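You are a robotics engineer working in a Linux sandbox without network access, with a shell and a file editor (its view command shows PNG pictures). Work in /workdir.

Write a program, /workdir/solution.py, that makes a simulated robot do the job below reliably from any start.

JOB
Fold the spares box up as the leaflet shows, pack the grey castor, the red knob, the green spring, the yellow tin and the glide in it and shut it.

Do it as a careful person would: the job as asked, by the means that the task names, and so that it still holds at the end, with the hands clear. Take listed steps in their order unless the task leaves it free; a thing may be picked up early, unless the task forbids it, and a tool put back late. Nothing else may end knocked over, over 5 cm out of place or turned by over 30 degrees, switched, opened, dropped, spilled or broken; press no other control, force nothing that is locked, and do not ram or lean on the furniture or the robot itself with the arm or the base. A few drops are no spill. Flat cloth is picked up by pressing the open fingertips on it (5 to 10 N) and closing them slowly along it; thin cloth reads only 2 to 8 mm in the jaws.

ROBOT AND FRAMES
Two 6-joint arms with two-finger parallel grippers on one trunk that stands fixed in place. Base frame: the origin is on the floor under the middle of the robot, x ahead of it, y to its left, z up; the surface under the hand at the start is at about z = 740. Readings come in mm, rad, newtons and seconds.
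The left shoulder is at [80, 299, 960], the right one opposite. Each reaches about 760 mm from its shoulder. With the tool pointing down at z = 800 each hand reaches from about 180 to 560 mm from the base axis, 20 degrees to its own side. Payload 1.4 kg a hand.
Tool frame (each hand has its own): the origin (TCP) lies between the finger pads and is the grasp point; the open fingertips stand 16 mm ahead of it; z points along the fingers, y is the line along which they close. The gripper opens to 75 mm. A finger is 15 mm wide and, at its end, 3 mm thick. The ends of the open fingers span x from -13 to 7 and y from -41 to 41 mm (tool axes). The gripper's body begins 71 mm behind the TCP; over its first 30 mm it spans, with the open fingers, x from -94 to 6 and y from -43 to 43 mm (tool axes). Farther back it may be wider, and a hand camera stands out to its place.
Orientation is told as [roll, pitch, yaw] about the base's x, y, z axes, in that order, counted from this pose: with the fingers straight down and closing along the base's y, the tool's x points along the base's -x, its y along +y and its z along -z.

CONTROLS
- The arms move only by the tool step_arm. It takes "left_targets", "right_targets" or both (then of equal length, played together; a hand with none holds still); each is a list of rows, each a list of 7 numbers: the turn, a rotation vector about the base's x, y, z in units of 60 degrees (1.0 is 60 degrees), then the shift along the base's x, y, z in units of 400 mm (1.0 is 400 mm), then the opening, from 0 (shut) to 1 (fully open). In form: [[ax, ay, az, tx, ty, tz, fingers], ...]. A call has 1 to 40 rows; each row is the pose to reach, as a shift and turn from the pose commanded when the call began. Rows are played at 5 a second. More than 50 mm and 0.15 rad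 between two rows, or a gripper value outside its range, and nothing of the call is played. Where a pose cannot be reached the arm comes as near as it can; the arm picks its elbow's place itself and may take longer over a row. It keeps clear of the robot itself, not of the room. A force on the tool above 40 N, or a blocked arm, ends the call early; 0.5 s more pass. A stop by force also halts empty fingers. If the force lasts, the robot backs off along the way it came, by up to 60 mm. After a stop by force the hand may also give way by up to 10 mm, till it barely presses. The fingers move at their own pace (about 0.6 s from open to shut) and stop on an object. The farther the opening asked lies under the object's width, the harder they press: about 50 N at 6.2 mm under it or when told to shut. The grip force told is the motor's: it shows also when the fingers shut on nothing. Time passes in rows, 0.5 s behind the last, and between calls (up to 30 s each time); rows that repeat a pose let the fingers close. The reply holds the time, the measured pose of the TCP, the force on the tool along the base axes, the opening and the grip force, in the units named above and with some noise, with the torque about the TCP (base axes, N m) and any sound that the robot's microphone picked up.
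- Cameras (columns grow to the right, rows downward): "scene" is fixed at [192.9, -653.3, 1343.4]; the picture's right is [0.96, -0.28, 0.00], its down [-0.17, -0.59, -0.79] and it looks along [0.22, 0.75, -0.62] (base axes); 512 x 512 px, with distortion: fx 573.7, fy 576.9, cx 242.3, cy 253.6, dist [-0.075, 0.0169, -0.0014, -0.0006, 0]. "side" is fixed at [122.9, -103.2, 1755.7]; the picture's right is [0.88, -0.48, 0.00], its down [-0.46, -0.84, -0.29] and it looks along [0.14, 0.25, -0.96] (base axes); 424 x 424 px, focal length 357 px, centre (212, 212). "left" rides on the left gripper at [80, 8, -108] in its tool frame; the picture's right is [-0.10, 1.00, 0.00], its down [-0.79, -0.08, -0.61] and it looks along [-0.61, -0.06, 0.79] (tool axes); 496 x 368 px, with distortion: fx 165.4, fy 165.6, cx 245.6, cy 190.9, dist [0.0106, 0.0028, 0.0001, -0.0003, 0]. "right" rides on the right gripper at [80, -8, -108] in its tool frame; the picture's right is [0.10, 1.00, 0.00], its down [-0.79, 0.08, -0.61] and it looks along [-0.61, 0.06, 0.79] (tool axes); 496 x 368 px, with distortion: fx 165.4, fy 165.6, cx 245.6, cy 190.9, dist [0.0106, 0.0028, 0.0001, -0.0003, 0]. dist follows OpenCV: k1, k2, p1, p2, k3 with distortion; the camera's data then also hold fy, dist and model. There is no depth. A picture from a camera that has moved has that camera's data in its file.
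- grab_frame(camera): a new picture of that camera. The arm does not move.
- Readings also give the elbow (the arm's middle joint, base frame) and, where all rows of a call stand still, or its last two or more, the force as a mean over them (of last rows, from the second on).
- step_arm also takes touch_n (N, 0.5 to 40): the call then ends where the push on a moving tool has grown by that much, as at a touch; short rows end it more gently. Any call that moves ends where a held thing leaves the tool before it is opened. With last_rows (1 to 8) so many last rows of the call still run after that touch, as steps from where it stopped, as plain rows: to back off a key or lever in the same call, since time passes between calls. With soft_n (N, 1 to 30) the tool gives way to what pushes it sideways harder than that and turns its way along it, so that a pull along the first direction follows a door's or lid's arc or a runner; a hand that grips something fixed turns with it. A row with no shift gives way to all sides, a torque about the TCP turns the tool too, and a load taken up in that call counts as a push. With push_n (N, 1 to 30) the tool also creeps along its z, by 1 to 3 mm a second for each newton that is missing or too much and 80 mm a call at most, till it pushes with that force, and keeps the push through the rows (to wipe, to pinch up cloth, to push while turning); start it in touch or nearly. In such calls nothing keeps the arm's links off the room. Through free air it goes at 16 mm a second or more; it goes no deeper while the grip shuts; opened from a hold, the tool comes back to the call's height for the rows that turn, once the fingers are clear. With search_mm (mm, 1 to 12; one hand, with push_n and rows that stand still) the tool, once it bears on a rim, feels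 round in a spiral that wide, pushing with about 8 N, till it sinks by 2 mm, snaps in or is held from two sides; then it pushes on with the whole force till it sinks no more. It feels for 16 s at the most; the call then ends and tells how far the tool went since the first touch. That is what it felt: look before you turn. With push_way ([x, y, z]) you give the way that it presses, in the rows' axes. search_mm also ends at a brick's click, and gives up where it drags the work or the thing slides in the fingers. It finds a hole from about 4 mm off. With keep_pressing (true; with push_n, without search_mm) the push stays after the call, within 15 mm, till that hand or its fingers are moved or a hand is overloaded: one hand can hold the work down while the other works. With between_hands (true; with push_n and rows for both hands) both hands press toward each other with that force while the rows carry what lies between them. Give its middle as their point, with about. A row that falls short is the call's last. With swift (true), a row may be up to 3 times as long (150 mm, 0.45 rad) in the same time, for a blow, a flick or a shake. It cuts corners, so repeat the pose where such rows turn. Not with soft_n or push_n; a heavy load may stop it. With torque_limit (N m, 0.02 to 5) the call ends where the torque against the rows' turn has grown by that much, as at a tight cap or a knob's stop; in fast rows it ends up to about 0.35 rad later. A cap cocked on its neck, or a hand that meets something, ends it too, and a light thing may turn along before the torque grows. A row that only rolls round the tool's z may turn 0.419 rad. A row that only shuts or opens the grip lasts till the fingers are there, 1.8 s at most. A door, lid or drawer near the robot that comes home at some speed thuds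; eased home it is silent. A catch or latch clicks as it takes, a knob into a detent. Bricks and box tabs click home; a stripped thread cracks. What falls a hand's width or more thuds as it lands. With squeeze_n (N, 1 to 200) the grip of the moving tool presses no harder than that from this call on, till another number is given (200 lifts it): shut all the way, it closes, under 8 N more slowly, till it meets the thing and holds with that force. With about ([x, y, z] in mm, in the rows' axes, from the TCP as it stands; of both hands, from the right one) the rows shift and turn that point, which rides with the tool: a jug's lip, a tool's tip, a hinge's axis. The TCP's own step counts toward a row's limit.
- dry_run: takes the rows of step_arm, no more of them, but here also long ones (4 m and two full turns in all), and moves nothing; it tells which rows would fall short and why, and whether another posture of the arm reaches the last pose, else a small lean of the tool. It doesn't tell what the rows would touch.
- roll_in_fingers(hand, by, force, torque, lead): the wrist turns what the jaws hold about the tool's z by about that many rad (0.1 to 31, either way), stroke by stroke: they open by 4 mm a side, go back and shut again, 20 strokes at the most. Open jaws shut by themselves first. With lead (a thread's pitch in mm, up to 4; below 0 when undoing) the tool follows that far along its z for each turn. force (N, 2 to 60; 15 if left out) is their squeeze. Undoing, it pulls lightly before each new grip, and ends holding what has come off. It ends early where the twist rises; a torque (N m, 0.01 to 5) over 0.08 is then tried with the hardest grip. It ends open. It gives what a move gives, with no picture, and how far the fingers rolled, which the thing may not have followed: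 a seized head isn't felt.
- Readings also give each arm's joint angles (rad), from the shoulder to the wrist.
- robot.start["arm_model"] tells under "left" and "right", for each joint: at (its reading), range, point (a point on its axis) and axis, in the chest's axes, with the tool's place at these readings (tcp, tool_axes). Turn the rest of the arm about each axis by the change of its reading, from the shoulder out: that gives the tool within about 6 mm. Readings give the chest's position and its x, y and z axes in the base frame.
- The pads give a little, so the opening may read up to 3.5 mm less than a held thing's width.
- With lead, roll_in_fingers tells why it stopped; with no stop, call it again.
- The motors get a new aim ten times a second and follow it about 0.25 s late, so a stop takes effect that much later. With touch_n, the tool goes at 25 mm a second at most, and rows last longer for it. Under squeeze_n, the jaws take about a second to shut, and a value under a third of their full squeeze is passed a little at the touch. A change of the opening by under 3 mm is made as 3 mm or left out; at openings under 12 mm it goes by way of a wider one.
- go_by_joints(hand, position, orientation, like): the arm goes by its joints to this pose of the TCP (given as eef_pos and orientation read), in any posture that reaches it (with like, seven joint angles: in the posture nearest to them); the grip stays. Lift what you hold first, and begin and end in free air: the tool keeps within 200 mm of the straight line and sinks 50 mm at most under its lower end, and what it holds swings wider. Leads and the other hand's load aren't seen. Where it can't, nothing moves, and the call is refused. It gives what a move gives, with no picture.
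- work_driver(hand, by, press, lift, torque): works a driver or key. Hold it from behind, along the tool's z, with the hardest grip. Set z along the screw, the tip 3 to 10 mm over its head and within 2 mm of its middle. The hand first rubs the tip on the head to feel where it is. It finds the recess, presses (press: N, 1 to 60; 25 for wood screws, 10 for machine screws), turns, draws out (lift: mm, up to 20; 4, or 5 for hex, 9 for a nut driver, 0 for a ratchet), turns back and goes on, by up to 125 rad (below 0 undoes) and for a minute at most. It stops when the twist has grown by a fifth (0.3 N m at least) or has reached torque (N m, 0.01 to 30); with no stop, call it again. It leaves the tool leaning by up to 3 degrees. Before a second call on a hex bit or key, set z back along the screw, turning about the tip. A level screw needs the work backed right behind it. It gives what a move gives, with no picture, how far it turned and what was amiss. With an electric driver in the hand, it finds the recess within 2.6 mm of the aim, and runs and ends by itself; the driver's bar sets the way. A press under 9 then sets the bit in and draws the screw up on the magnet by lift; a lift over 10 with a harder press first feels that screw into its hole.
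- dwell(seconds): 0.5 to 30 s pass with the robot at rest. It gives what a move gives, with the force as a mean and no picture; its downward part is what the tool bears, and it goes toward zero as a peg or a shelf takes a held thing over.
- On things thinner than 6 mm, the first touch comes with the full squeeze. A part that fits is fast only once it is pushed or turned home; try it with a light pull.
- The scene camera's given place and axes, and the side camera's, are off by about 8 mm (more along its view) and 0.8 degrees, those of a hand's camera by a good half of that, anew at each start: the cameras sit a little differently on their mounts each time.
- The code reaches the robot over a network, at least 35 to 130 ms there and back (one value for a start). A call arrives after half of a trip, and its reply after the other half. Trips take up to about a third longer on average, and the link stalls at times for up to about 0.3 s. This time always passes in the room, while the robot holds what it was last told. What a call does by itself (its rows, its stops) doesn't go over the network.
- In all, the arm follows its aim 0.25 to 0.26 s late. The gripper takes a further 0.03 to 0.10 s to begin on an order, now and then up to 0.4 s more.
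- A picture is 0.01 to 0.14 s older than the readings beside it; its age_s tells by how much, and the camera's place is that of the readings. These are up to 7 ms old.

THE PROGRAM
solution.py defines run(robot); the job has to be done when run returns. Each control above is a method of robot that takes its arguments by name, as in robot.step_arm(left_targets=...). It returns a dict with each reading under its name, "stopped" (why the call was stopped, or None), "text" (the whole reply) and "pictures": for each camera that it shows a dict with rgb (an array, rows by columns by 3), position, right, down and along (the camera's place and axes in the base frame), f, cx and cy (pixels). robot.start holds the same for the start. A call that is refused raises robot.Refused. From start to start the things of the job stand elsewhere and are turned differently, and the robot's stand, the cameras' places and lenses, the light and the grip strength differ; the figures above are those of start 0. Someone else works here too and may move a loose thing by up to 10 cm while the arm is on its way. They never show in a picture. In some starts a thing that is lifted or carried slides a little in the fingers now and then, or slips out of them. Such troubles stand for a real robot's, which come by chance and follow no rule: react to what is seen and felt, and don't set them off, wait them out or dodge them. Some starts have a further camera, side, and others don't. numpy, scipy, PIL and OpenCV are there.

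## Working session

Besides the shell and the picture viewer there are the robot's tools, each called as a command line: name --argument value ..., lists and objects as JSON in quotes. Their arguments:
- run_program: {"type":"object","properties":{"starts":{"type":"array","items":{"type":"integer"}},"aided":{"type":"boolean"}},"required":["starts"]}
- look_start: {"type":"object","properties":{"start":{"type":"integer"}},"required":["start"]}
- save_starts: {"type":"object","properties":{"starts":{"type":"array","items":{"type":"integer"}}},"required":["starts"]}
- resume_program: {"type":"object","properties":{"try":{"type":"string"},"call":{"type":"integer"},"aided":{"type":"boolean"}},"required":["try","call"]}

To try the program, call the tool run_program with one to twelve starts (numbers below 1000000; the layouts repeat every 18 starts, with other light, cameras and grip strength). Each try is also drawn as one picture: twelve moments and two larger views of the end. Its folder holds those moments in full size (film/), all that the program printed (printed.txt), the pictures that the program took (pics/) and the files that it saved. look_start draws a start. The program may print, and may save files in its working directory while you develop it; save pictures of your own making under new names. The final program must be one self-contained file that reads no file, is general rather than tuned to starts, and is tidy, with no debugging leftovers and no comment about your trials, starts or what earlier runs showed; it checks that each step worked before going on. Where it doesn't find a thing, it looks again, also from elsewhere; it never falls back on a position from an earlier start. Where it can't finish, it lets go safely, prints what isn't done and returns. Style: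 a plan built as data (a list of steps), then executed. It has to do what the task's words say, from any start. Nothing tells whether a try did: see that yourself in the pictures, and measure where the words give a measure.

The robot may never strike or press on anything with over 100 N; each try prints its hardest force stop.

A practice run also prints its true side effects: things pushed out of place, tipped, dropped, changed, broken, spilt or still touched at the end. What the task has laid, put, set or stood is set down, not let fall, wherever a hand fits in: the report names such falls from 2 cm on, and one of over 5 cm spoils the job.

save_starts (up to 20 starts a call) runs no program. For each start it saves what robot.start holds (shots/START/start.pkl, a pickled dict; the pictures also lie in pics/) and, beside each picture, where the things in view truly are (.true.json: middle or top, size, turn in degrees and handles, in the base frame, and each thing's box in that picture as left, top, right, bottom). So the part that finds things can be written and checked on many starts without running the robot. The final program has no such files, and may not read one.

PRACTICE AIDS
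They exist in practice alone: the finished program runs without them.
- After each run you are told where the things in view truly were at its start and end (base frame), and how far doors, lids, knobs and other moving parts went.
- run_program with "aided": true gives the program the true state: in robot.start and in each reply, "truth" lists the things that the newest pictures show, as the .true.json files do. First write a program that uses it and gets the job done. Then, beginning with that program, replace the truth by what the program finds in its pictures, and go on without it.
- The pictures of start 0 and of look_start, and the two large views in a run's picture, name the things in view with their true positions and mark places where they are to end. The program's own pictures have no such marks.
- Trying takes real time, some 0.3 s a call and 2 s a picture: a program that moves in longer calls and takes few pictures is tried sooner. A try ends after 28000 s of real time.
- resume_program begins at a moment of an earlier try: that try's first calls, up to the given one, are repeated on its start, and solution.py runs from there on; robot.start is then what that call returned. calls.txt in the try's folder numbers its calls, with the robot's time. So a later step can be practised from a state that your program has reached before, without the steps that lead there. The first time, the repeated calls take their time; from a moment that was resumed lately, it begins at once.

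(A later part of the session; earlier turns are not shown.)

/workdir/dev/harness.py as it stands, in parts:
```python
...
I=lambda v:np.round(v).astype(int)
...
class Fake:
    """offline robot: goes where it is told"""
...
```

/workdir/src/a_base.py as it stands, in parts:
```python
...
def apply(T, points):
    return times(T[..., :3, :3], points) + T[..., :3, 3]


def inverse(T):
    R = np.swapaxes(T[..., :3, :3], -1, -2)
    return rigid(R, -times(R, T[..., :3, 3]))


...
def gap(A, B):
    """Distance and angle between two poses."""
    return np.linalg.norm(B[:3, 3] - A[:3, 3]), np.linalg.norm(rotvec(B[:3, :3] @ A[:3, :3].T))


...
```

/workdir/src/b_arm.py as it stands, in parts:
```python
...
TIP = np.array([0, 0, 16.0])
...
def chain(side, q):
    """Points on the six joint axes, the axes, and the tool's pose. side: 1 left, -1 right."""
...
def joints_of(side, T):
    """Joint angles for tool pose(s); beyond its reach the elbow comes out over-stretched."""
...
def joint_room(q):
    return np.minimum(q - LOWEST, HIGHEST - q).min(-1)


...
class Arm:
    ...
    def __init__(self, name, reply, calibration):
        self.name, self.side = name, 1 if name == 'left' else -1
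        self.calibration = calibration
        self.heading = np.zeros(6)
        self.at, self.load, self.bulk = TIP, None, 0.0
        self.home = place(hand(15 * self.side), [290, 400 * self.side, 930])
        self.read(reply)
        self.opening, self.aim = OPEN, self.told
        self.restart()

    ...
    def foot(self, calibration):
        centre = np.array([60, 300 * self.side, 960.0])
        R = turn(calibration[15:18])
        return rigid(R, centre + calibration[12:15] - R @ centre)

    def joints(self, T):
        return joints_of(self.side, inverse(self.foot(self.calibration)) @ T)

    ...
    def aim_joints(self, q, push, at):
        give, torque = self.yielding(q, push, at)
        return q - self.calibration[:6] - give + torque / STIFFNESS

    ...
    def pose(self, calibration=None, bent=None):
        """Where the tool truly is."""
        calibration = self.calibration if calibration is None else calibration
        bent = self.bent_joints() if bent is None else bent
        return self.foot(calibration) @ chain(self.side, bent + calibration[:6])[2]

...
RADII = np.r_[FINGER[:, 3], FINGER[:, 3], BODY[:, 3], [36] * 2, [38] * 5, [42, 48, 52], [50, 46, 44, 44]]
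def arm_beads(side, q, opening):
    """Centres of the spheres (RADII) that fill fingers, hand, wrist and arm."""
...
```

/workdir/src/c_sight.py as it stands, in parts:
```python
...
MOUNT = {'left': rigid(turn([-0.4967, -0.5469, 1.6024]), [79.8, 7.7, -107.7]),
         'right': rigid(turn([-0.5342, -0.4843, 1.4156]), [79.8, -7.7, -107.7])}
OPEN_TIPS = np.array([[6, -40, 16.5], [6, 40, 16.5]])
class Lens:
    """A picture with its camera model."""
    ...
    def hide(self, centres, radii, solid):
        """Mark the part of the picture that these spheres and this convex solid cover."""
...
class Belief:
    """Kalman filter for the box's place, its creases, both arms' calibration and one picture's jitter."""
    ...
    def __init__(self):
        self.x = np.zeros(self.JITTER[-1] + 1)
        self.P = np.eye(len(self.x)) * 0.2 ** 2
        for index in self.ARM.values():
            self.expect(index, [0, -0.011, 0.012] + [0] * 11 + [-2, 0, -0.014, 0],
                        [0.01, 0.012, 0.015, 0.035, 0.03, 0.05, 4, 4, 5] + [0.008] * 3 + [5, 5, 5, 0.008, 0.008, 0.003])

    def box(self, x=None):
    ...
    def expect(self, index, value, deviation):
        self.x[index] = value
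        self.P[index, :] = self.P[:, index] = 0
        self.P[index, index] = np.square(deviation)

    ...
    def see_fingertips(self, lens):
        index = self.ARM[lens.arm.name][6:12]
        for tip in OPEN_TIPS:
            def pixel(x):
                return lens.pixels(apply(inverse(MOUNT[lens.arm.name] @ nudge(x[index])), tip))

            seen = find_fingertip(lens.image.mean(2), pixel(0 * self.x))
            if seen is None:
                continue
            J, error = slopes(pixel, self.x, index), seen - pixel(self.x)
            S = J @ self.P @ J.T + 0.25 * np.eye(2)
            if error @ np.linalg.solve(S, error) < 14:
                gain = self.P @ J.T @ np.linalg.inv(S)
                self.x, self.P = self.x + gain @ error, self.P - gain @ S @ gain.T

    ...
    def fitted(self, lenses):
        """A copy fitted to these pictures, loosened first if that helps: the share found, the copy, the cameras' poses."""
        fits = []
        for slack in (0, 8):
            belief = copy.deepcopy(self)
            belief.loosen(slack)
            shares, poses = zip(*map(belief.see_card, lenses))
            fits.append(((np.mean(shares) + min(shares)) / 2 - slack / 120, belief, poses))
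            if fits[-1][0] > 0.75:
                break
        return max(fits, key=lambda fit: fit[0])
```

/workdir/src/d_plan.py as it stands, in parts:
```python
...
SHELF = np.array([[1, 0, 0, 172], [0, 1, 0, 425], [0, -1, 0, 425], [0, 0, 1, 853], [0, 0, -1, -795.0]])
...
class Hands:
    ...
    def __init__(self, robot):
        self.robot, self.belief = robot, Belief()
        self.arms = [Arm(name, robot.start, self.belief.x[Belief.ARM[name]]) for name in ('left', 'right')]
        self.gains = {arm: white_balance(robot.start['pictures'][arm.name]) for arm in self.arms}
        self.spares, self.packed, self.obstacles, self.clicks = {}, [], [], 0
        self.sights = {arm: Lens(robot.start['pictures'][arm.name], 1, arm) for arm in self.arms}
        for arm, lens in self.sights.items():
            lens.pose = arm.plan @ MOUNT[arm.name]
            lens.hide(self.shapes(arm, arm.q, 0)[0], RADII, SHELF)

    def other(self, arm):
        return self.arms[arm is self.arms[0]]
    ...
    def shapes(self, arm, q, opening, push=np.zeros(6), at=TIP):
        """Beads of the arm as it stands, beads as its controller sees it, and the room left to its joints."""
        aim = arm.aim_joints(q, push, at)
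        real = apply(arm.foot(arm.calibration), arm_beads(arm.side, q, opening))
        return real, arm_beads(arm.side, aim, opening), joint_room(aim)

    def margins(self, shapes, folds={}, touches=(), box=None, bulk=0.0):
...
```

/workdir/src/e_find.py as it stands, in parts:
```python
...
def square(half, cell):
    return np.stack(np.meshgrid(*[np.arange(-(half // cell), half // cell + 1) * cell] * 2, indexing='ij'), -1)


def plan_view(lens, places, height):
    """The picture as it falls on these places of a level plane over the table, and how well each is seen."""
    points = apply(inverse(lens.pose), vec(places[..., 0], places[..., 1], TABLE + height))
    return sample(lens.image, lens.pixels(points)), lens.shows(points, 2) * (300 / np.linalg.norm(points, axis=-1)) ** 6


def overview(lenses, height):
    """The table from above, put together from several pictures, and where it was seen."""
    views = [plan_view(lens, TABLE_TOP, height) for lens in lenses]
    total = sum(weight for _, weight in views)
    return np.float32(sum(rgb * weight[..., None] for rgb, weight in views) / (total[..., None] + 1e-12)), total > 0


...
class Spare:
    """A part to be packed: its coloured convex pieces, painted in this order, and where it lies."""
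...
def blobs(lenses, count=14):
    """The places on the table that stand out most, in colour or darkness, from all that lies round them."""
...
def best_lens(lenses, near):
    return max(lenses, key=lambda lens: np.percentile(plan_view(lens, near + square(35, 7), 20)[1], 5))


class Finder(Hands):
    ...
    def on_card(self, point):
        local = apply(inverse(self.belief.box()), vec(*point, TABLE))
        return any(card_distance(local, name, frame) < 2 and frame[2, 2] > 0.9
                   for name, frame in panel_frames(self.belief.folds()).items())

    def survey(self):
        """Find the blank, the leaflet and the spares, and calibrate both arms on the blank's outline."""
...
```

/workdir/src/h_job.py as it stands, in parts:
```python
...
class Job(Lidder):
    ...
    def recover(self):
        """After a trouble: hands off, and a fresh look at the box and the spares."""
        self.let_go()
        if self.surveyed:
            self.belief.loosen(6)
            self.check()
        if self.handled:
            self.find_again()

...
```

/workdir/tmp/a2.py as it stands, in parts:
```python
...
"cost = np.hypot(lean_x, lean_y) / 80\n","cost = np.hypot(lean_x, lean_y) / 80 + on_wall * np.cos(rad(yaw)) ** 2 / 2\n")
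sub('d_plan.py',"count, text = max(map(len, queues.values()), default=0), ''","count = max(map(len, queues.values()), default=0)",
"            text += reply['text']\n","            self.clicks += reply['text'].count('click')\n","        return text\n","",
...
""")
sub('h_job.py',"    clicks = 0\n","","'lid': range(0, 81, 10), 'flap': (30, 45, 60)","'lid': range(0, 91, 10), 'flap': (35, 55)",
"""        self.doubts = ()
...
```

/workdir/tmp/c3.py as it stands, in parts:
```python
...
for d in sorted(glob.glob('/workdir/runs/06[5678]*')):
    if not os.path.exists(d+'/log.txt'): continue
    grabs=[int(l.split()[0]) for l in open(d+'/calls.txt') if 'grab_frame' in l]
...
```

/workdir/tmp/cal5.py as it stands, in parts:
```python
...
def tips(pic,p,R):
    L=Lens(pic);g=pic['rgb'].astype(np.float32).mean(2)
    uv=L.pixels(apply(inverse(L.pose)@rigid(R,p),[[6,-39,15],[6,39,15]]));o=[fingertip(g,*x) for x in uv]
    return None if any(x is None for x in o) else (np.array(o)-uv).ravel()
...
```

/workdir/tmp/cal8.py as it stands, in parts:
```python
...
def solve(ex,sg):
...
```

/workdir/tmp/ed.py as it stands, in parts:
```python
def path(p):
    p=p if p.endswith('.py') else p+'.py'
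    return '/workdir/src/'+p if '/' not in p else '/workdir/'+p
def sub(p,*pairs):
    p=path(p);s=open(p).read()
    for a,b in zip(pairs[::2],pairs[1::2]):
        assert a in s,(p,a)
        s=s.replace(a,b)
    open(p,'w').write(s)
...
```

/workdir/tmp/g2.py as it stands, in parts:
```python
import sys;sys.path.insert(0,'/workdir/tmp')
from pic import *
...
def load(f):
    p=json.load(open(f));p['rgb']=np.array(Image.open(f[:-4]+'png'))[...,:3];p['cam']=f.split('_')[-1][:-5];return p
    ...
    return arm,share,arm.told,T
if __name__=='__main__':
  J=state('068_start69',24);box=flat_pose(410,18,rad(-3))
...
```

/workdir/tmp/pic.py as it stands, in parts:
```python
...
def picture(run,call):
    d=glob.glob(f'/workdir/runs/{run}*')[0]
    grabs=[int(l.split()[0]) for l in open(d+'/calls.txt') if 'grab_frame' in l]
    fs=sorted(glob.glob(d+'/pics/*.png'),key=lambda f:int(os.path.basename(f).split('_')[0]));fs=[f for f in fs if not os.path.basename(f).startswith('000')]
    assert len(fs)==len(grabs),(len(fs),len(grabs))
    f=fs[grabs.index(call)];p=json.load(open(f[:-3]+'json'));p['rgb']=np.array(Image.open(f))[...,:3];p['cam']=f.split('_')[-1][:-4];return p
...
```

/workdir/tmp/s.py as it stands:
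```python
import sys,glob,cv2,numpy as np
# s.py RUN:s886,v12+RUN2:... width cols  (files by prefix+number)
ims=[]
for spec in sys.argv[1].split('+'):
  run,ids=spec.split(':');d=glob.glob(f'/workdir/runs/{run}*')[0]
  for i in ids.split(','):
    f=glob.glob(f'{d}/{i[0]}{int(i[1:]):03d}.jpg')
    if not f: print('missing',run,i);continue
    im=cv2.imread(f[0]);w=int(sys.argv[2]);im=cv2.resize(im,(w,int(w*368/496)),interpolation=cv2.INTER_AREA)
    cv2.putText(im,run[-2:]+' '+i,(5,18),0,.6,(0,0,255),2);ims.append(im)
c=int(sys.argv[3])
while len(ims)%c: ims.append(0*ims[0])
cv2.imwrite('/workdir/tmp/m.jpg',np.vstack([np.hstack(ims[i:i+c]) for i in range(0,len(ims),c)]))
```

```bash
cd /workdir; export OMP_NUM_THREADS=1 OPENBLAS_NUM_THREADS=1; cp -r src /tmp/src_bak5; cd tmp; cat ed.py; python3 - <<'E'
from ed import *
sub('c_sight.py','''        for index in self.ARM.values():
            self.expect(index, [0, -0.011, 0.012] + [0] * 11 + [-2, 0, -0.014, 0],
                        [0.01, 0.012, 0.015, 0.035, 0.03, 0.05, 4, 4, 5] + [0.008] * 3 + [5, 5, 5, 0.008, 0.008, 0.003])
''','''        for side, index in zip((1, -1), self.ARM.values()):
            self.expect(index, [0, -0.011, 0.012] + [0] * 11 + [-2, 0, -0.014, 0],
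                        [0.01, 0.012, 0.015, 0.04, 0.03, 0.05, 4, 4, 5] + [0.008] * 3 + [3, 4, 4, 0.008, 0.008, 0.003])
            (points, axes, tool), tie = chain(side, np.array([0, 0.3, 1.5, 1.3, 1.57, 0])), np.eye(len(self.x))
            tie[np.ix_(index[12:15], index[3:6])] = np.cross(axes, points - tool[:3, 3])[3:].T  # the wrist errs about the TCP
            self.P = tie @ self.P @ tie.T
''')
E
cat > g3.py <<'E'
import sys;sys.path.insert(0,'/workdir/tmp')
from pic import *
from g2 import load
np.set_printoptions(precision=3,suppress=True,linewidth=200)
L={0:(341,47,-12),1:(343,-37,25),2:(325,-40,-9),3:(379,-30,-9),4:(380,-38,2),5:(323,-19,-24),6:(499,-163,-2),7:(409,-158,-7),8:(444,-48,-14),9:(378,-168,4),10:(323,-126,-28),11:(344,61,-9),12:(434,-121,-15),13:(447,-7,-8),14:(268,21,-162),15:(410,18,-3),16:(466,-51,-11),17:(384,-124,17)}
class Replay(Dev):
    echo='only';quiet=True
    def call(s,control,**k): return {'pictures':{k['camera']:picture(s.run,s.queue.pop(0))}}
    def adopt(s,lenses,share,*a,**k): s.shares.append(round(share,2));return Job.adopt(s,lenses,share,*a,**k)
    def views(s,views):
        out=[]
        for k in range(len(views)):
            ps=[picture(s.run,c) for c in s.queue[:2]]
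            for p in ps:
                arm=[a for a in s.arms if a.name==p['cam']][0];arm.told=Lens(p,1,arm).pose@inverse(MOUNT[arm.name]);arm.width=75
            for p in ps: out.append(s.picture([a for a in s.arms if a.name==p['cam']][0]))
        return out
def replay(run):
    d=glob.glob(f'/workdir/runs/{run}*')[0]
    F=Fake();F.start['pictures']={n:load(d+f'/pics/000_{n}.json') for n in ('left','right')}
    J=Replay(F);J.run=run;J.shares=[];J.queue=[int(l.split()[0]) for l in open(d+'/calls.txt') if 'grab_frame' in l][:40];return J
if __name__=='__main__':
  for d in sorted(glob.glob('/workdir/runs/068_*'))+[f'/workdir/runs/067_start{n}' for n in (37,38,42,43,45,49,52)]:
    run=d.split('/')[-1];n=int(d.split('start')[1])%18
    J=replay(run);J.seek=lambda *a:0
    J.survey();x=J.belief.x
    print(n,np.round(x[:2]-L[n][:2]),J.shares,*[I(np.r_[a.calibration[:6]*1000,a.calibration[12:15]]) for a in J.arms],flush=True)
E
python3 g3.py
```

```text
def path(p):
    p=p if p.endswith('.py') else p+'.py'
    return '/workdir/src/'+p if '/' not in p else '/workdir/'+p
def sub(p,*pairs):
    p=path(p);s=open(p).read()
    for a,b in zip(pairs[::2],pairs[1::2]):
        assert a in s,(p,a)
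        s=s.replace(a,b)
    open(p,'w').write(s)
def between(p,a,b,new):
    p=path(p);s=open(p).read();i=s.index(a);j=s.index(b,i) if b else len(s)
    open(p,'w').write(s[:i]+new+s[j:])
0 [-2. -0.] [np.float64(0.98), np.float64(0.97), np.float64(0.95), np.float64(0.99), np.float64(0.92), np.float64(0.95), np.float64(0.96)] [ -2 -15   7 -17   1   8  -4   2  -1] [ -1 -12  11  37  -4  15   9  -3  -2]
1 [-4.  1.] [np.float64(0.96), np.float64(0.98), np.float64(0.97), np.float64(0.92), np.float64(0.98), np.float64(0.95), np.float64(0.96)] [ -5 -16  13  -9 -28 -11  -1   5  -1] [  0 -12  13 -37   9  14 -10   1   0]
3 [-3.  0.] [np.float64(0.96), np.float64(0.93), np.float64(0.95), np.float64(0.86), np.float64(0.77), np.float64(0.88), np.float64(0.97)] [ -2 -14  15 -27  10  37  -6   0  -2] [ -2 -10   9 -49   0  43 -13  -2   1]
4 [-1.  0.] [np.float64(0.97), np.float64(0.97), np.float64(0.98), np.float64(0.85), np.float64(0.9), np.float64(0.95), np.float64(0.92)] [ -7 -13   8   4 -36 -13   1   4  -3] [ -6 -11   5 -45 -17  35 -11  -3   0]
5 [-2.  0.] [np.float64(0.97), np.float64(0.97), np.float64(0.98), np.float64(0.98), np.float64(0.88), np.float64(0.96), np.float64(0.97)] [ -4 -13   6 -52 -17 -22 -13   2  -2] [ -3 -11  14  -6 -11 -43  -1   0   0]
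8 [-1. -1.] [np.float64(0.93), np.float64(0.95), np.float64(0.98), np.float64(0.85), np.float64(0.82), np.float64(0.96), np.float64(0.93)] [  0 -19  13  55  14 -37  13  -3  -5] [ -2  -7   8 -18  -1  12  -4  -2   0]
10 [14.  2.] [np.float64(0.54), np.float64(0.99), np.float64(0.97), np.float64(0.97), np.float64(0.62), np.float64(0.92), np.float64(0.9)] [-14 -15   2  -9 -32 -43   0   7  -5] [  4 -16  -4  31  10 -30   5   0   8]
11 [-3.  2.] [np.float64(0.97), np.float64(0.98), np.float64(0.93), np.float64(0.98), np.float64(0.97), np.float64(0.9), np.float64(0.91)] [ -4 -13   6 -20 -13 -17  -5   2  -1] [ -5 -10  10  52 -19  21  13  -4  -3]
12 [-1. -1.] [np.float64(0.95), np.float64(0.98), np.float64(0.96), np.float64(0.96), np.float64(0.87), np.float64(0.97), np.float64(0.91)] [ -1 -18  12  17  -2   1   4   0  -7] [ -5  -8   6  -1 -24 -19   0  -3   0]
14 [-3. -0.] [np.float64(0.97), np.float64(0.98), np.float64(0.98), np.float64(0.96), np.float64(0.96), np.float64(0.95), np.float64(0.98)] [  1 -13  13  -2   7 -59   0  -2  -1] [  1 -14  17  21  16 -40   5   3  -2]
15 [-1. -1.] [np.float64(0.9), np.float64(0.98), np.float64(0.97), np.float64(0.92), np.float64(0.69), np.float64(0.98), np.float64(0.91)] [  1 -14   9  97  -9  19  24   3  -6] [ -2 -12  11  72 -27 -46  18  -3  -4]
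17 [-2. -0.] [np.float64(0.97), np.float64(0.94), np.float64(0.99), np.float64(0.87), np.float64(0.97), np.float64(0.96), np.float64(0.96)] [ -6  -5   3  40 -32  -3  10   3  -3] [ -5 -11   8 -29   4  26  -8   2   0]
1 [-3.  3.] [np.float64(0.95), np.float64(0.98), np.float64(0.97), np.float64(0.87), np.float64(0.98), np.float64(0.96), np.float64(0.94)] [ -7 -14  12 -12 -27 -13  -2   4  -2] [  0 -10  11 -35   7  13 -10   1  -1]
2 [-3.  1.] [np.float64(0.97), np.float64(0.97), np.float64(0.97), np.float64(0.97), np.float64(0.96), np.float64(0.98), np.float64(0.92)] [ -8 -16   7 -44 -33   6 -11   3  -2] [ -9 -13  12 -12 -57  24  -3  -7  -2]
6 [-3. -1.] [np.float64(0.88), np.float64(0.99), np.float64(0.99), np.float64(0.85), np.float64(0.91), np.float64(0.99), np.float64(0.99)] [  2 -18   9  25  17 -35   6  -3  -7] [  1 -16  16 -14  30 -44  -3   5   0]
7 [-1.  2.] [np.float64(0.97), np.float64(0.98), np.float64(0.99), np.float64(0.51), np.float64(0.9), np.float64(0.99), np.float64(0.98)] [ -7 -17  12 -15 -36  23  -3   6  -5] [ -1  -6   7  -2   9 -49  -1   5   0]
9 [-2.  0.] [np.float64(0.97), np.float64(0.99), np.float64(0.97), np.float64(0.86), np.float64(0.97), np.float64(0.98), np.float64(0.96)] [  0 -14   8  43  11  21  11   0  -4] [  0  -7   4  -2  19 -56  -1   4  -1]
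13 [-3. -1.] [np.float64(0.95), np.float64(0.92), np.float64(0.98), np.float64(0.83), np.float64(0.64), np.float64(0.97), np.float64(0.97)] [ -2 -15  13  16  11 -74   3  -6  -3] [ -6 -12  18 -19 -19  68  -4  -6   0]
16 [-3.  0.] [np.float64(0.98), np.float64(0.98), np.float64(0.99), np.float64(0.89), np.float64(0.86), np.float64(0.95), np.float64(0.96)] [ -3 -14  12   3 -14 -21   1   3  -4] [  2 -12  12 -50  36  30 -13   3   1]
```

```bash
cd /workdir/tmp; export OMP_NUM_THREADS=1 OPENBLAS_NUM_THREADS=1; python3 - <<'E'
from ed import *
sub('c_sight.py','[0, -0.011, 0.012] + [0] * 11 + [-2, 0, -0.014, 0]','[0, -0.011, 0.012] + [0] * 9 + [2, 0, -2, 0, -0.014, 0]')
E
cat > g4.py <<'E'
from g3 import *
see=Belief.see_card
def spy(s,lens):
    r=see(s,lens);print('   ',lens.n,lens.arm.name,'%.2f'%r[0],np.round(s.x[:3]*[1,1,57.3],1),I(np.r_[s.x[Belief.ARM[lens.arm.name]][:6]*1000,s.x[Belief.ARM[lens.arm.name]][12:15]]));return r
Belief.see_card=spy
for run in sys.argv[1:]:
    J=replay(run);J.seek=lambda *a:0;J.survey()
E
python3 g4.py 068_start64 067_start46; python3 s.py 068_start64:v003,v004,v007,v008,v011,v012 1500 3
```

```text
    0 left 0.98 [ 328.5 -126.7  -27.2] [ -1 -14   9 -29 -27 -24  -5   5  -1]
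    0 right 0.98 [ 332.6 -121.   -26.9] [ -3 -23  -4  48  13 -40  13   1   5]
    0 left 0.98 [ 331.1 -121.1  -27. ] [-11 -12   6 -23 -29 -33  -3   7  -2]
    0 right 0.98 [ 331.6 -120.6  -27.3] [  4 -15   1  25  10 -24   6  -1   8]
    0 left 0.98 [ 331.  -120.3  -27.4] [-12 -13   1 -21 -31 -41  -1   8  -3]
    0 right 0.23 [ 332.  -120.4  -27.2] [  3 -15  -1  24   7 -30   5  -1   9]
    0 left 0.98 [ 329.8 -127.   -27. ] [  0 -14   9 -28 -28 -21  -5   4  -1]
    0 right 0.98 [ 332.8 -121.1  -26.8] [ -3 -23  -4  48  13 -41  13   1   5]
    0 left 0.98 [ 331.2 -121.2  -27. ] [-11 -12   6 -23 -29 -33  -3   7  -2]
    0 right 0.98 [ 331.7 -120.7  -27.3] [  4 -15   1  25  10 -24   6  -1   8]
    0 left 0.98 [ 331.1 -120.4  -27.4] [-12 -13   1 -21 -31 -41  -1   8  -3]
    0 right 0.23 [ 332.1 -120.5  -27.2] [  2 -15  -1  24   7 -30   6  -1   9]
    0 left 0.99 [ 331.7 -120.4  -27.2] [-12 -14   1 -12 -29 -40   1   7  -5]
    0 right 0.97 [ 332.2 -120.4  -27.2] [  4 -14  -4  23  11 -29   5   0   9]
    0 left 0.97 [ 331.9 -120.4  -27.1] [-14 -14   1 -11 -30 -41   2   7  -5]
    0 right 0.14 [ 331.2 -120.4  -27.2] [  4 -15   0  20  11 -28   4   0   9]
    0 right 0.69 [ 324.7 -115.7  -27.2] [  5 -14  -3  23  13 -28   5   0   9]
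    0 left 0.31 [ 325.7 -115.3  -27.2] [-15 -15   3 -10 -33 -44   2   7  -5]
    0 left 0.98 [ 334.4 -118.9  -27.2] [-15 -15   2  -9 -32 -43   2   7  -5]
    0 right 0.31 [ 336.1 -120.2  -27.1] [  4 -14  -3  26  11 -30   6   0   9]
    0 right 0.96 [ 338.7 -124.4  -27.1] [  4 -16  -4  31  10 -30   7   0   8]
    0 left 0.98 [ 328.3 -126.1  -27.3] [  0 -13  10 -22 -24 -24  -4   4  -1]
    0 right 0.98 [ 326.5 -124.3  -27.7] [  0 -15   7  20   8 -46   7   2   0]
    0 left 0.98 [ 326.2 -124.8  -27.7] [ -2 -13   7 -16 -27 -33  -2   5  -2]
    0 right 0.98 [ 326.4 -124.9  -27.6] [  0  -8   8   8  12 -46   4   3   2]
    0 left 0.99 [ 325.8 -124.5  -27.8] [ -6 -15   5 -17 -30 -42  -2   4  -3]
    0 right 0.99 [ 325.1 -125.   -27.8] [ -3 -11  10  10  16 -47   4   5   2]
    0 left 0.99 [ 325.3 -124.9  -27.8] [ -4 -15   4 -11 -28 -40  -1   4  -5]
    0 right 0.98 [ 325.8 -124.8  -27.7] [ -3  -9   7  10  18 -47   4   5   2]
    0 left 0.90 [ 325.5 -124.8  -27.7] [ -5 -15   5 -12 -29 -40  -1   4  -5]
    0 right 0.88 [ 324.9 -124.9  -27.8] [ -3 -10   9  10  16 -47   4   4   1]
    0 left 0.97 [ 324.7 -124.5  -27.8] [ -6 -15   9 -15 -30 -43  -1   4  -4]
    0 right 0.97 [ 324.1 -124.8  -27.8] [ -3 -10  13   7  15 -48   4   5   1]
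```

View /workdir/tmp/m.jpg

```text
read_image /workdir/tmp/m.jpg failed: ret.returncode=1, ret.stderr=b'convert: the picture is 4500x2224 pixels; each side may be at most 4096\n'
```

```bash
cd /workdir/tmp; export OMP_NUM_THREADS=1 OPENBLAS_NUM_THREADS=1; cat > g4.py <<'E'
from g3 import *
import c_sight
see=Belief.see_card;ff=c_sight.find_fingertip;sf=Belief.see_fingertips
def spy(s,lens):
    r=see(s,lens);c=s.x[Belief.ARM[lens.arm.name]];print('   ',lens.arm.name,'%.2f'%r[0],np.round(s.x[:3]*[1,1,57.3],1),I(c[:6]*1000),np.round(c[6:9],1),I(c[9:12]*1000),I(c[12:15]));return r
def spy2(g,p,**k):
    r=ff(g,p,**k);print('      tip',np.round(p,1),None if r is None else np.round(r-p,1));return r
def spy3(s,lens):
    sf(s,lens);c=s.x[Belief.ARM[lens.arm.name]];print('   ',lens.arm.name,np.round(c[6:9],1),I(c[9:12]*1000))
Belief.see_card=spy;c_sight.find_fingertip=spy2;Belief.see_fingertips=spy3
for run in sys.argv[1:]:
    J=replay(run);J.seek=lambda *a:0;J.CLOSE_VIEWS=[];J.survey()
E
python3 g4.py 068_start64; cd ..; python3 tmp/s.py 068_start64:v003,v004,v007,v008,v011,v012 500 3
```

```text
      tip [199.9 174.8] [ 4.7 -1. ]
      tip [291.6 166.9] [ 8.7 -1.4]
    left [-5.2  0.3  5.5] [ 0 -3  0]
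      tip [199.5 166.8] [-9.7 -3.8]
      tip [291.3 174.6] [-3.1 -0.5]
    right [ 4.8  0.4 10.3] [ -1   5 -16]
      tip [199.9 174.8] None
      tip [291.6 166.9] [ 8.8 -1.5]
    left [-5.2  0.3  5.5] [ 0 -3  0]
      tip [199.5 166.8] [1.1 0.4]
      tip [291.3 174.6] [-3.4 -0.3]
    right [ 4.9  0.1 10. ] [ -1   5 -18]
      tip [199.9 174.8] [ 4.7 -0.8]
      tip [291.6 166.9] [ 8.6 -1.4]
    left [-5.1  0.2  5.5] [-1 -4  0]
      tip [199.5 166.8] [1.  0.4]
      tip [291.3 174.6] [-3.4 -0.3]
    right [4.9 0.  9.9] [ -2   5 -19]
    left 0.98 [ 328.5 -126.7  -27.2] [ -1 -14   9 -29 -27 -24] [-4.8  0.1  5.5] [-2 -5  0] [-5  5 -1]
    right 0.98 [ 332.6 -121.   -26.9] [ -3 -23  -4  48  13 -40] [4.8 0.3 9.5] [  0   6 -20] [13  1  5]
    left 0.98 [ 331.1 -121.1  -27. ] [-11 -12   6 -23 -29 -33] [-4.8 -0.3  5.5] [-4 -5  0] [-3  7 -2]
    right 0.98 [ 331.6 -120.6  -27.3] [  4 -15   1  25  10 -24] [4.5 0.6 9.4] [  2   7 -19] [ 6 -1  8]
    left 0.98 [ 331.  -120.3  -27.4] [-12 -13   1 -21 -31 -41] [-5.1 -0.   5.4] [-2 -4  1] [-1  8 -3]
    right 0.23 [ 332.  -120.4  -27.2] [  3 -15  -1  24   7 -30] [5.5 0.6 9.3] [  1   1 -22] [ 5 -1  9]
    left 0.98 [ 329.8 -127.   -27. ] [  0 -14   9 -28 -28 -21] [-4.8  0.1  5.5] [-2 -5  0] [-5  4 -1]
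    right 0.98 [ 332.8 -121.1  -26.8] [ -3 -23  -4  48  13 -41] [4.8 0.3 9.5] [  0   6 -20] [13  1  5]
    left 0.98 [ 331.2 -121.2  -27. ] [-11 -12   6 -23 -29 -33] [-4.8 -0.3  5.5] [-4 -5  0] [-3  7 -2]
    right 0.98 [ 331.7 -120.7  -27.3] [  4 -15   1  25  10 -24] [4.5 0.6 9.4] [  2   7 -19] [ 6 -1  8]
    left 0.98 [ 331.1 -120.4  -27.4] [-12 -13   1 -21 -31 -41] [-5.1 -0.   5.4] [-2 -3  1] [-1  8 -3]
    right 0.23 [ 332.1 -120.5  -27.2] [  2 -15  -1  24   7 -30] [5.5 0.6 9.3] [  2   1 -22] [ 6 -1  9]
```

View /workdir/tmp/m.jpg

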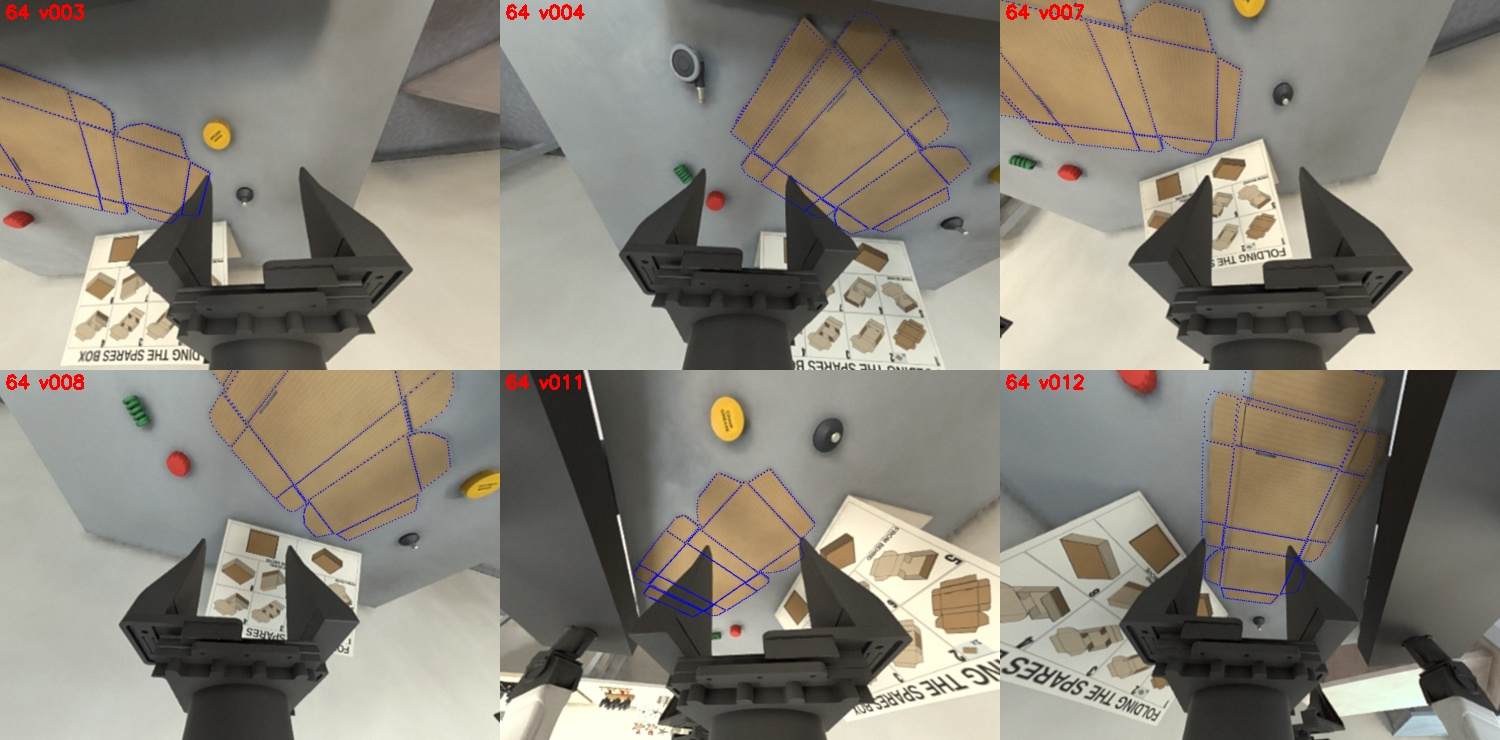

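```bash
cd /workdir/tmp; export OMP_NUM_THREADS=1 OPENBLAS_NUM_THREADS=1; python3 - <<'E'
from ed import *
sub('c_sight.py','''        index = self.ARM[lens.arm.name][6:12]
        for tip in OPEN_TIPS:
''','''        """Correct a camera's mount by the open fingertips, where an earlier picture shows them alike."""
        index = self.ARM[lens.arm.name][6:12]
        for tip, sightings in zip(OPEN_TIPS, self.tips[lens.arm.name]):
''','''            if seen is None:
                continue
            J, error''','''            if seen is None:
                continue
            sightings.append(seen)
            J, error''','''            if error @ np.linalg.solve(S, error) < 14:''','''            if error @ np.linalg.solve(S, error) < 14 and any(np.linalg.norm(seen - old) < 1 for old in sightings[:-1]):''',
'''        self.P = np.eye(len(self.x)) * 0.2 ** 2
''','''        self.P = np.eye(len(self.x)) * 0.2 ** 2
        self.tips = {name: ([], []) for name in self.ARM}
''')
sub('d_plan.py','''            lens.hide(self.shapes(arm, arm.q, 0)[0], RADII, SHELF)
''','''            lens.hide(self.shapes(arm, arm.q, 0)[0], RADII, SHELF)
            self.belief.see_fingertips(lens)
''','''        aim = arm.aim_joints(q, push, at)
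        real = apply(arm.foot(arm.calibration), arm_beads(arm.side, q, opening))
        return real, arm_beads(arm.side, aim, opening), joint_room(aim)
''','''        aim, foot = arm.aim_joints(q, push, at), arm.foot(arm.calibration)
        driven = joints_of(arm.side, foot @ chain(arm.side, aim + arm.calibration[:6])[2])
        room = [joint_room(aim), joint_room(driven), *[0.01 + 0.4 * np.linalg.norm(q - bad, axis=-1) for bad in arm.mishaps]]
        return apply(foot, arm_beads(arm.side, q, opening)), arm_beads(arm.side, driven, opening), np.min(room, 0)
''','''and the room left to its joints."""''','''and the room left to its joints.

        A posture in which something has gone wrong counts as tight, so that the next try takes another.
        """''')
sub('b_arm.py','''        self.at, self.load, self.bulk = TIP, None, 0.0
''','''        self.at, self.load, self.bulk, self.mishaps = TIP, None, 0.0, []
''')
sub('h_job.py','''        """After a trouble: hands off, and a fresh look at the box and the spares."""
''','''        """After a trouble: hands off, and a fresh look at the box and the spares."""
        for arm in self.arms:
            if gap(arm.plan, arm.home)[0] > 25:
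                arm.mishaps.append(arm.q)
''')
E
cat > g5.py <<'E'
from g3 import *
import e_find
match=Spare.match
for run in sys.argv[1:]:
    J=replay(run);got=[];J.seek=lambda n,l:got.extend(l);J.survey();print(run,np.round(J.shares,2),np.round(J.belief.x[:2]))
    for near in blobs(got):
        lens=best_lens(got,near);r={n:sp.match(lens,near,16,3*J.on_card(near)) for n,sp in J.spares.items()}
        n=max(r,key=lambda n:r[n][0])
        print('  ',near,got.index(lens),n,'%.2f'%r[n][0],I(r[n][1][:2,3]) if r[n][1] is not None else '',' '.join('%.2f'%v[0] for v in r.values()),'seen %.2f'%(plan_view(lens,near+square(35,7),20)[1]>0).mean())
    print(*[l for l in open(glob.glob(f'/workdir/runs/{run}*')[0]+'/log.txt') if ' true [' in l][:5],sep='')
    rgb,seen=overview(got,20);cv2.imwrite(f'/workdir/tmp/ov{run[-2:]}.png',np.clip(rgb[::-1,::-1,::-1],0,255).astype('u1'))
E
python3 g5.py 068_start64 068_start54 068_start57 068_start65; montage ov64.png ov54.png ov57.png ov65.png -tile 2x2 -geometry +2+2 m.jpg
```

```text
068_start64 [0.98 0.99 0.97 0.97 0.88 0.97 0.97] [ 324. -125.]
   [ 478. -350.] 3 red knob 0.88 [ 483 -356] 0.21 0.88 0.04 0.37 0.21 seen 1.00
   [ 418. -422.] 3 green spring 0.85 [ 420 -426] 0.41 -0.04 0.85 0.13 0.47 seen 0.99
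   [322. 238.] 4 yellow tin 0.86 [323 233] 0.08 0.29 0.11 0.86 0.15 seen 0.98
   [464. 256.] 4 glide 0.83 [474 260] 0.55 0.19 0.33 0.08 0.83 seen 1.00
   [758. -20.] 0 grey castor 0.00  0.00 0.00 0.00 0.00 0.00 seen 0.00
   [584.  38.] 0 grey castor 0.04 [570  23] 0.04 0.00 0.00 0.00 0.00 seen 0.00
   [ 838. -188.] 5 glide 0.43 [ 828 -173] 0.25 0.05 0.09 0.08 0.43 seen 1.00
   [596. -58.] 0 glide 0.40 [581 -46] 0.04 0.12 0.16 0.01 0.40 seen 0.48
   [ 852. -154.] 5 glide 0.47 [ 837 -164] 0.24 0.04 0.09 0.09 0.47 seen 1.00
   [602.  84.] 2 glide 0.48 [614  70] 0.41 0.26 0.23 0.27 0.48 seen 1.00
   [ 240. -384.] 1 grey castor 0.60 [ 225 -399] 0.60 0.16 0.29 0.08 0.45 seen 1.00
   [ 822. -324.] 0 grey castor 0.20 [ 807 -309] 0.20 -0.00 -0.07 -0.07 -0.26 seen 0.85
   [858. 104.] 4 glide 0.55 [859 115] 0.21 0.16 0.25 0.18 0.55 seen 1.00
   [852. 360.] 1 yellow tin 0.35 [850 360] 0.21 0.27 0.23 0.35 0.32 seen 1.00
79 red knob [ 488 -359]/0 true [ 483 -357  756]/100 tilt 0
79 green spring [ 425 -430]/30 true [ 420 -428  753]/33 tilt 90
79 yellow tin [325 233]/0 true [321 231 751]/31 tilt 0
79 glide [477 258]/0 true [473 258 760]/-80 tilt 0
153   sight yellow tin 1.2 [325 232]/0 true [321 231 751]/31 tilt 0

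068_start54 [0.98 0.97 0.95 0.99 0.92 0.96 0.96] [341.  47.]
   [ 332. -210.] 5 red knob 0.90 [ 332 -208] 0.18 0.90 0.05 0.33 0.15 seen 1.00
   [366. 466.] 0 yellow tin 0.84 [367 466] 0.18 0.30 0.20 0.84 0.21 seen 1.00
   [ 480. -156.] 3 green spring 0.87 [ 481 -154] 0.40 -0.04 0.87 0.12 0.39 seen 1.00
   [214. 390.] 0 glide 0.73 [216 401] 0.69 0.18 0.44 0.08 0.73 seen 0.83
   [ 398. -604.] 1 glide 0.48 [ 413 -619] 0.42 0.11 0.34 0.06 0.48 seen 1.00
   [604. -74.] 2 glide 0.43 [589 -68] 0.14 0.02 0.03 0.03 0.43 seen 0.98
   [742. -30.] 0 grey castor 0.00  0.00 0.00 0.00 0.00 0.00 seen 0.00
   [640. 266.] 4 glide 0.50 [655 251] 0.33 0.17 0.23 0.14 0.50 seen 1.00
   [832. 328.] 1 green spring 0.15 [847 313] 0.13 0.03 0.15 0.00 0.08 seen 1.00
   [806. -60.] 5 grey castor 0.40 [821 -54] 0.40 0.17 0.34 0.10 0.39 seen 0.99
   [180.  24.] 0 grey castor 0.33 [195   9] 0.33 0.13 0.19 0.11 0.25 seen 0.36
   [858.  16.] 4 glide 0.37 [843   1] 0.28 0.02 0.04 0.07 0.37 seen 0.99
   [616. 210.] 4 glide 0.46 [631 204] 0.35 0.24 0.24 0.19 0.46 seen 1.00
   [690. 228.] 4 glide 0.45 [691 218] 0.19 0.15 0.14 0.24 0.45 seen 1.00
153 grey castor [ 222 -254]/0 true [ 227 -252  760]/5 tilt 90
153 red knob [ 328 -208]/0 true [ 332 -204  756]/-76 tilt 0
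153 green spring [ 477 -157]/140 true [ 482 -152  753]/-37 tilt 90
153 yellow tin [367 465]/0 true [367 466 751]/31 tilt 0
153 glide [216 401]/0 true [216 402 760]/55 tilt 0

068_start57 [0.96 0.93 0.95 0.86 0.78 0.88 0.97] [378. -30.]
   [ 238. -418.] 1 red knob 0.88 [ 242 -422] 0.18 0.88 0.05 0.36 0.17 seen 1.00
   [270. 304.] 0 yellow tin 0.90 [268 300] 0.07 0.29 0.16 0.90 0.09 seen 1.00
   [ 472. -286.] 5 green spring 0.90 [ 480 -286] 0.41 0.04 0.90 0.15 0.37 seen 1.00
   [412. 384.] 2 glide 0.82 [411 394] 0.53 0.18 0.42 0.08 0.82 seen 1.00
   [ 228. -302.] 1 grey castor 0.77 [ 226 -302] 0.77 0.16 0.29 0.08 0.42 seen 0.97
   [858. 336.] 1 grey castor 0.34 [873 327] 0.34 0.30 0.29 0.19 0.26 seen 1.00
   [602.  50.] 0 grey castor 0.18 [587  45] 0.18 0.00 0.07 0.00 0.00 seen 0.01
   [850. 370.] 1 green spring 0.18 [835 366] 0.14 -0.01 0.18 0.01 0.14 seen 1.00
   [ 198. -212.] 0 grey castor 0.00  0.00 0.00 0.00 0.00 0.00 seen 0.00
   [390. 618.] 0 glide 0.38 [405 633] 0.27 0.09 0.28 0.03 0.38 seen 1.00
   [786. 366.] 3 grey castor 0.34 [800 351] 0.34 0.20 0.11 0.17 0.28 seen 1.00
   [612. -42.] 0 glide 0.30 [597 -57] 0.23 0.07 0.11 0.08 0.30 seen 0.66
   [ 822. -350.] 2 glide 0.66 [ 837 -339] 0.26 0.13 0.17 0.16 0.66 seen 0.98
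   [602.   0.] 0 grey castor 0.29 [610 -11] 0.29 0.11 0.19 0.09 0.25 seen 0.32
79 red knob [ 251 -423]/0 true [ 244 -422  756]/150 tilt 0
79 green spring [ 487 -285]/160 true [ 480 -285  753]/-24 tilt 90
79 yellow tin [274 300]/0 true [268 298 751]/213 tilt 0
79 glide [418 395]/0 true [410 393 760]/197 tilt 0
138   sight yellow tin 1.2 [276 300]/0 true [268 298 751]/213 tilt 0

068_start65 [0.97 0.98 0.93 0.98 0.97 0.9  0.91] [343.  63.]
   [ 464. -138.] 3 red knob 0.86 [ 463 -137] 0.18 0.86 -0.01 0.35 0.22 seen 1.00
   [312. 450.] 0 yellow tin 0.87 [312 450] 0.17 0.32 0.19 0.87 0.19 seen 1.00
   [ 858. -278.] 0 grey castor 0.09 [ 843 -293] 0.09 0.00 0.00 0.00 0.00 seen 0.07
   [ 342. -252.] 5 green spring 0.86 [ 343 -251] 0.49 0.03 0.86 0.14 0.41 seen 1.00
   [206. 296.] 0 glide 0.74 [218 287] 0.59 0.12 0.32 0.03 0.74 seen 0.74
   [840. 286.] 1 grey castor 0.39 [855 287] 0.39 0.12 0.24 0.11 0.16 seen 0.98
   [852. -88.] 5 glide 0.39 [837 -73] 0.21 0.02 0.04 0.03 0.39 seen 1.00
   [618. -70.] 0 grey castor 0.32 [627 -85] 0.32 0.06 0.20 0.03 0.13 seen 0.12
   [ 186. -402.] 0 grey castor 0.00  0.00 0.00 0.00 0.00 0.00 seen 0.00
   [186. -56.] 0 glide 0.24 [201 -41] 0.11 0.08 0.00 0.11 0.24 seen 0.08
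   [798. -66.] 5 yellow tin 0.42 [812 -51] 0.31 0.42 0.17 0.42 0.27 seen 0.98
   [192. 204.] 0 grey castor 0.37 [202 213] 0.37 0.07 0.30 0.09 0.22 seen 0.58
   [ 252. -206.] 1 glide 0.51 [ 241 -204] 0.41 0.17 0.25 0.10 0.51 seen 1.00
   [230. 238.] 0 grey castor 0.20 [215 223] 0.20 -0.05 0.03 0.00 -0.03 seen 1.00
36 grey castor [204 374]/-150 true [ 227 -202  760]/5 tilt 90
36 red knob [ 458 -139]/0 true [ 464 -136  756]/131 tilt 0
36 green spring [ 337 -252]/60 true [ 344 -249  753]/245 tilt 90
36 yellow tin [312 449]/0 true [313 448 751]/77 tilt 0
36 glide [216 290]/0 true [220 286 760]/99 tilt 0
bash: montage: command not found
```

View /workdir/tmp/m.jpg

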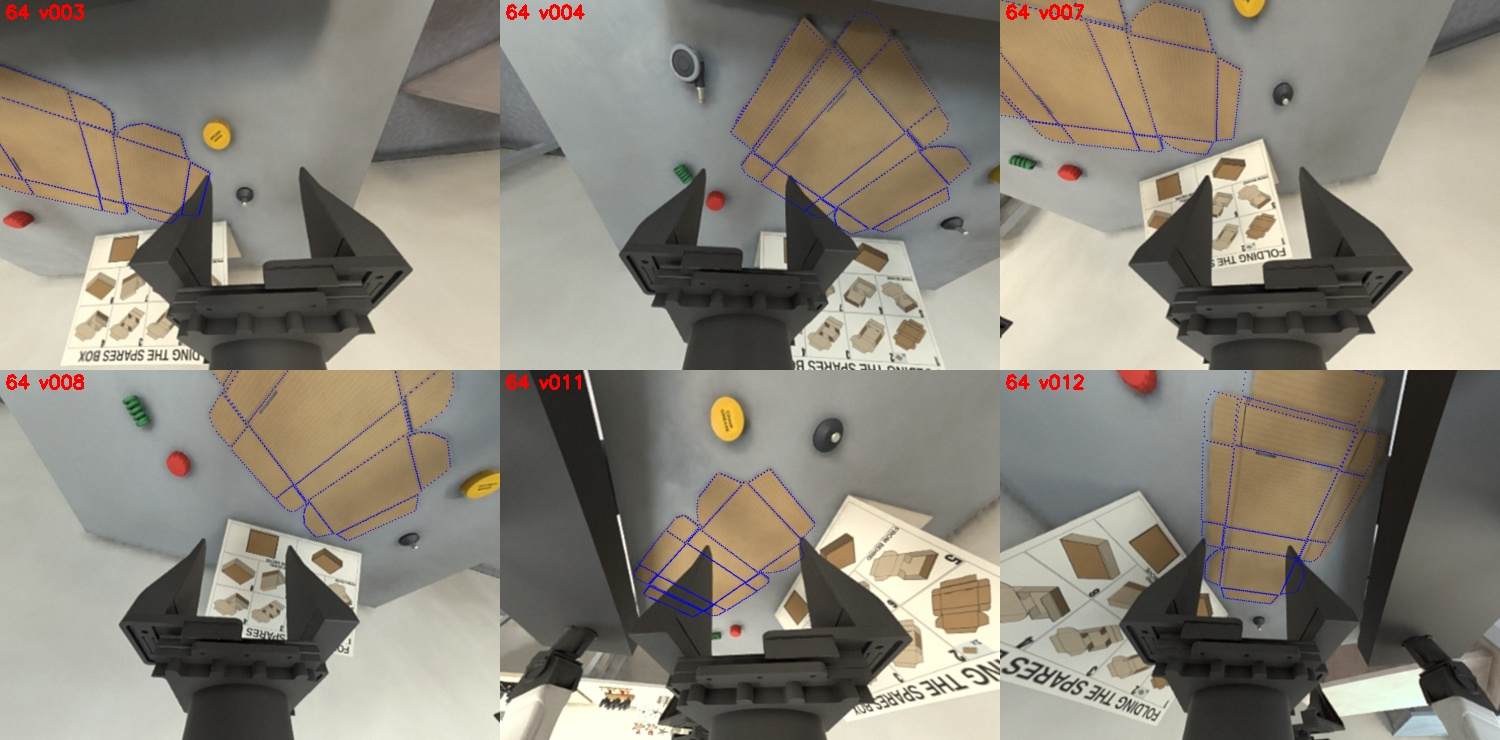

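```bash
cd /workdir/tmp; python3 -c "
import cv2,numpy as np
i=[cv2.imread(f'ov{n}.png') for n in (64,54,57,65)]
cv2.imwrite('m.jpg',np.vstack([np.hstack(i[:2]),np.hstack(i[2:])]))"; cat > g6.py <<'E'
import pickle,numpy as np
W=pickle.load(open('/workdir/tmp/worlds.pkl','rb'))
for i in range(18):
    w=W[i];print(i,np.round(w['box'][:2]),*[f"{k.split()[-1]}{np.round(v[:2,3]).astype(int)}/{np.degrees(np.arctan2(v[1,0],v[0,0])):.0f}" for k,v in w['spares'].items()])
E
python3 g6.py
```

```text
0 [341.  47.] castor[ 227 -252]/5 knob[ 332 -204]/-76 spring[ 482 -152]/-37 tin[367 466]/31 glide[216 402]/55
1 [343. -37.] castor[ 227 -302]/5 knob[ 333 -369]/77 spring[ 431 -293]/-51 tin[501 383]/143 glide[441 288]/-54
2 [325. -40.] castor[ 227 -302]/5 knob[ 572 -263]/-119 spring[ 371 -361]/-31 tin[385 403]/-86 glide[449 325]/-58
3 [379. -30.] castor[ 227 -302]/5 knob[ 244 -422]/150 spring[ 480 -285]/-24 tin[268 298]/-147 glide[410 393]/-163
4 [380. -38.] castor[ 277 -302]/5 knob[ 263 -222]/73 spring[ 606 -134]/-108 tin[490 369]/127 glide[667 225]/153
5 [323. -19.] castor[ 227 -302]/5 knob[ 461 -288]/119 spring[ 491 -110]/-128 tin[203 360]/-32 glide[280 314]/131
6 [ 499. -163.] castor[ 377 -402]/5 knob[ 696 -206]/-106 spring[ 550 -446]/-69 tin[391 208]/70 glide[525 245]/-43
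7 [ 409. -158.] castor[ 277 -402]/5 knob[ 562 -416]/-38 spring[ 490 -424]/-140 tin[308 204]/168 glide[447 243]/154
8 [444. -48.] castor[ 327 -302]/5 knob[ 467 -312]/-173 spring[ 652 -277]/-160 tin[555 421]/-35 glide[413 340]/105
9 [ 378. -168.] castor[ 277 -402]/5 knob[ 467 -464]/141 spring[ 485 -385]/-105 tin[252 238]/-21 glide[535 230]/-122
10 [ 323. -126.] castor[ 227 -402]/5 knob[ 483 -357]/100 spring[ 420 -428]/33 tin[321 231]/31 glide[473 258]/-80
11 [344.  61.] castor[ 227 -202]/5 knob[ 464 -136]/131 spring[ 344 -249]/-115 tin[313 448]/77 glide[220 286]/99
12 [ 434. -121.] castor[ 277 -352]/5 knob[ 593 -403]/-157 spring[ 312 -456]/-47 tin[345 323]/7 glide[546 264]/-6
13 [447.  -7.] castor[ 327 -302]/5 knob[ 505 -276]/-87 spring[ 330 -375]/-40 tin[299 302]/99 glide[272 389]/169
14 [268.  21.] castor[ 227 -402]/5 knob[ 434 -331]/-12 spring[ 317 -380]/74 tin[531 150]/-39 glide[439 222]/-70
15 [410.  18.] castor[ 327 -252]/5 knob[ 559 -187]/-10 spring[ 476 -321]/124 tin[597 285]/-109 glide[469 457]/63
16 [466. -51.] castor[ 377 -302]/5 knob[ 651 -110]/27 spring[ 583 -326]/74 tin[384 265]/5 glide[417 354]/-145
17 [ 384. -124.] castor[ 277 -352]/5 knob[ 384 -390]/-90 spring[ 577 -247]/7 tin[255 276]/124 glide[413 353]/73
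```

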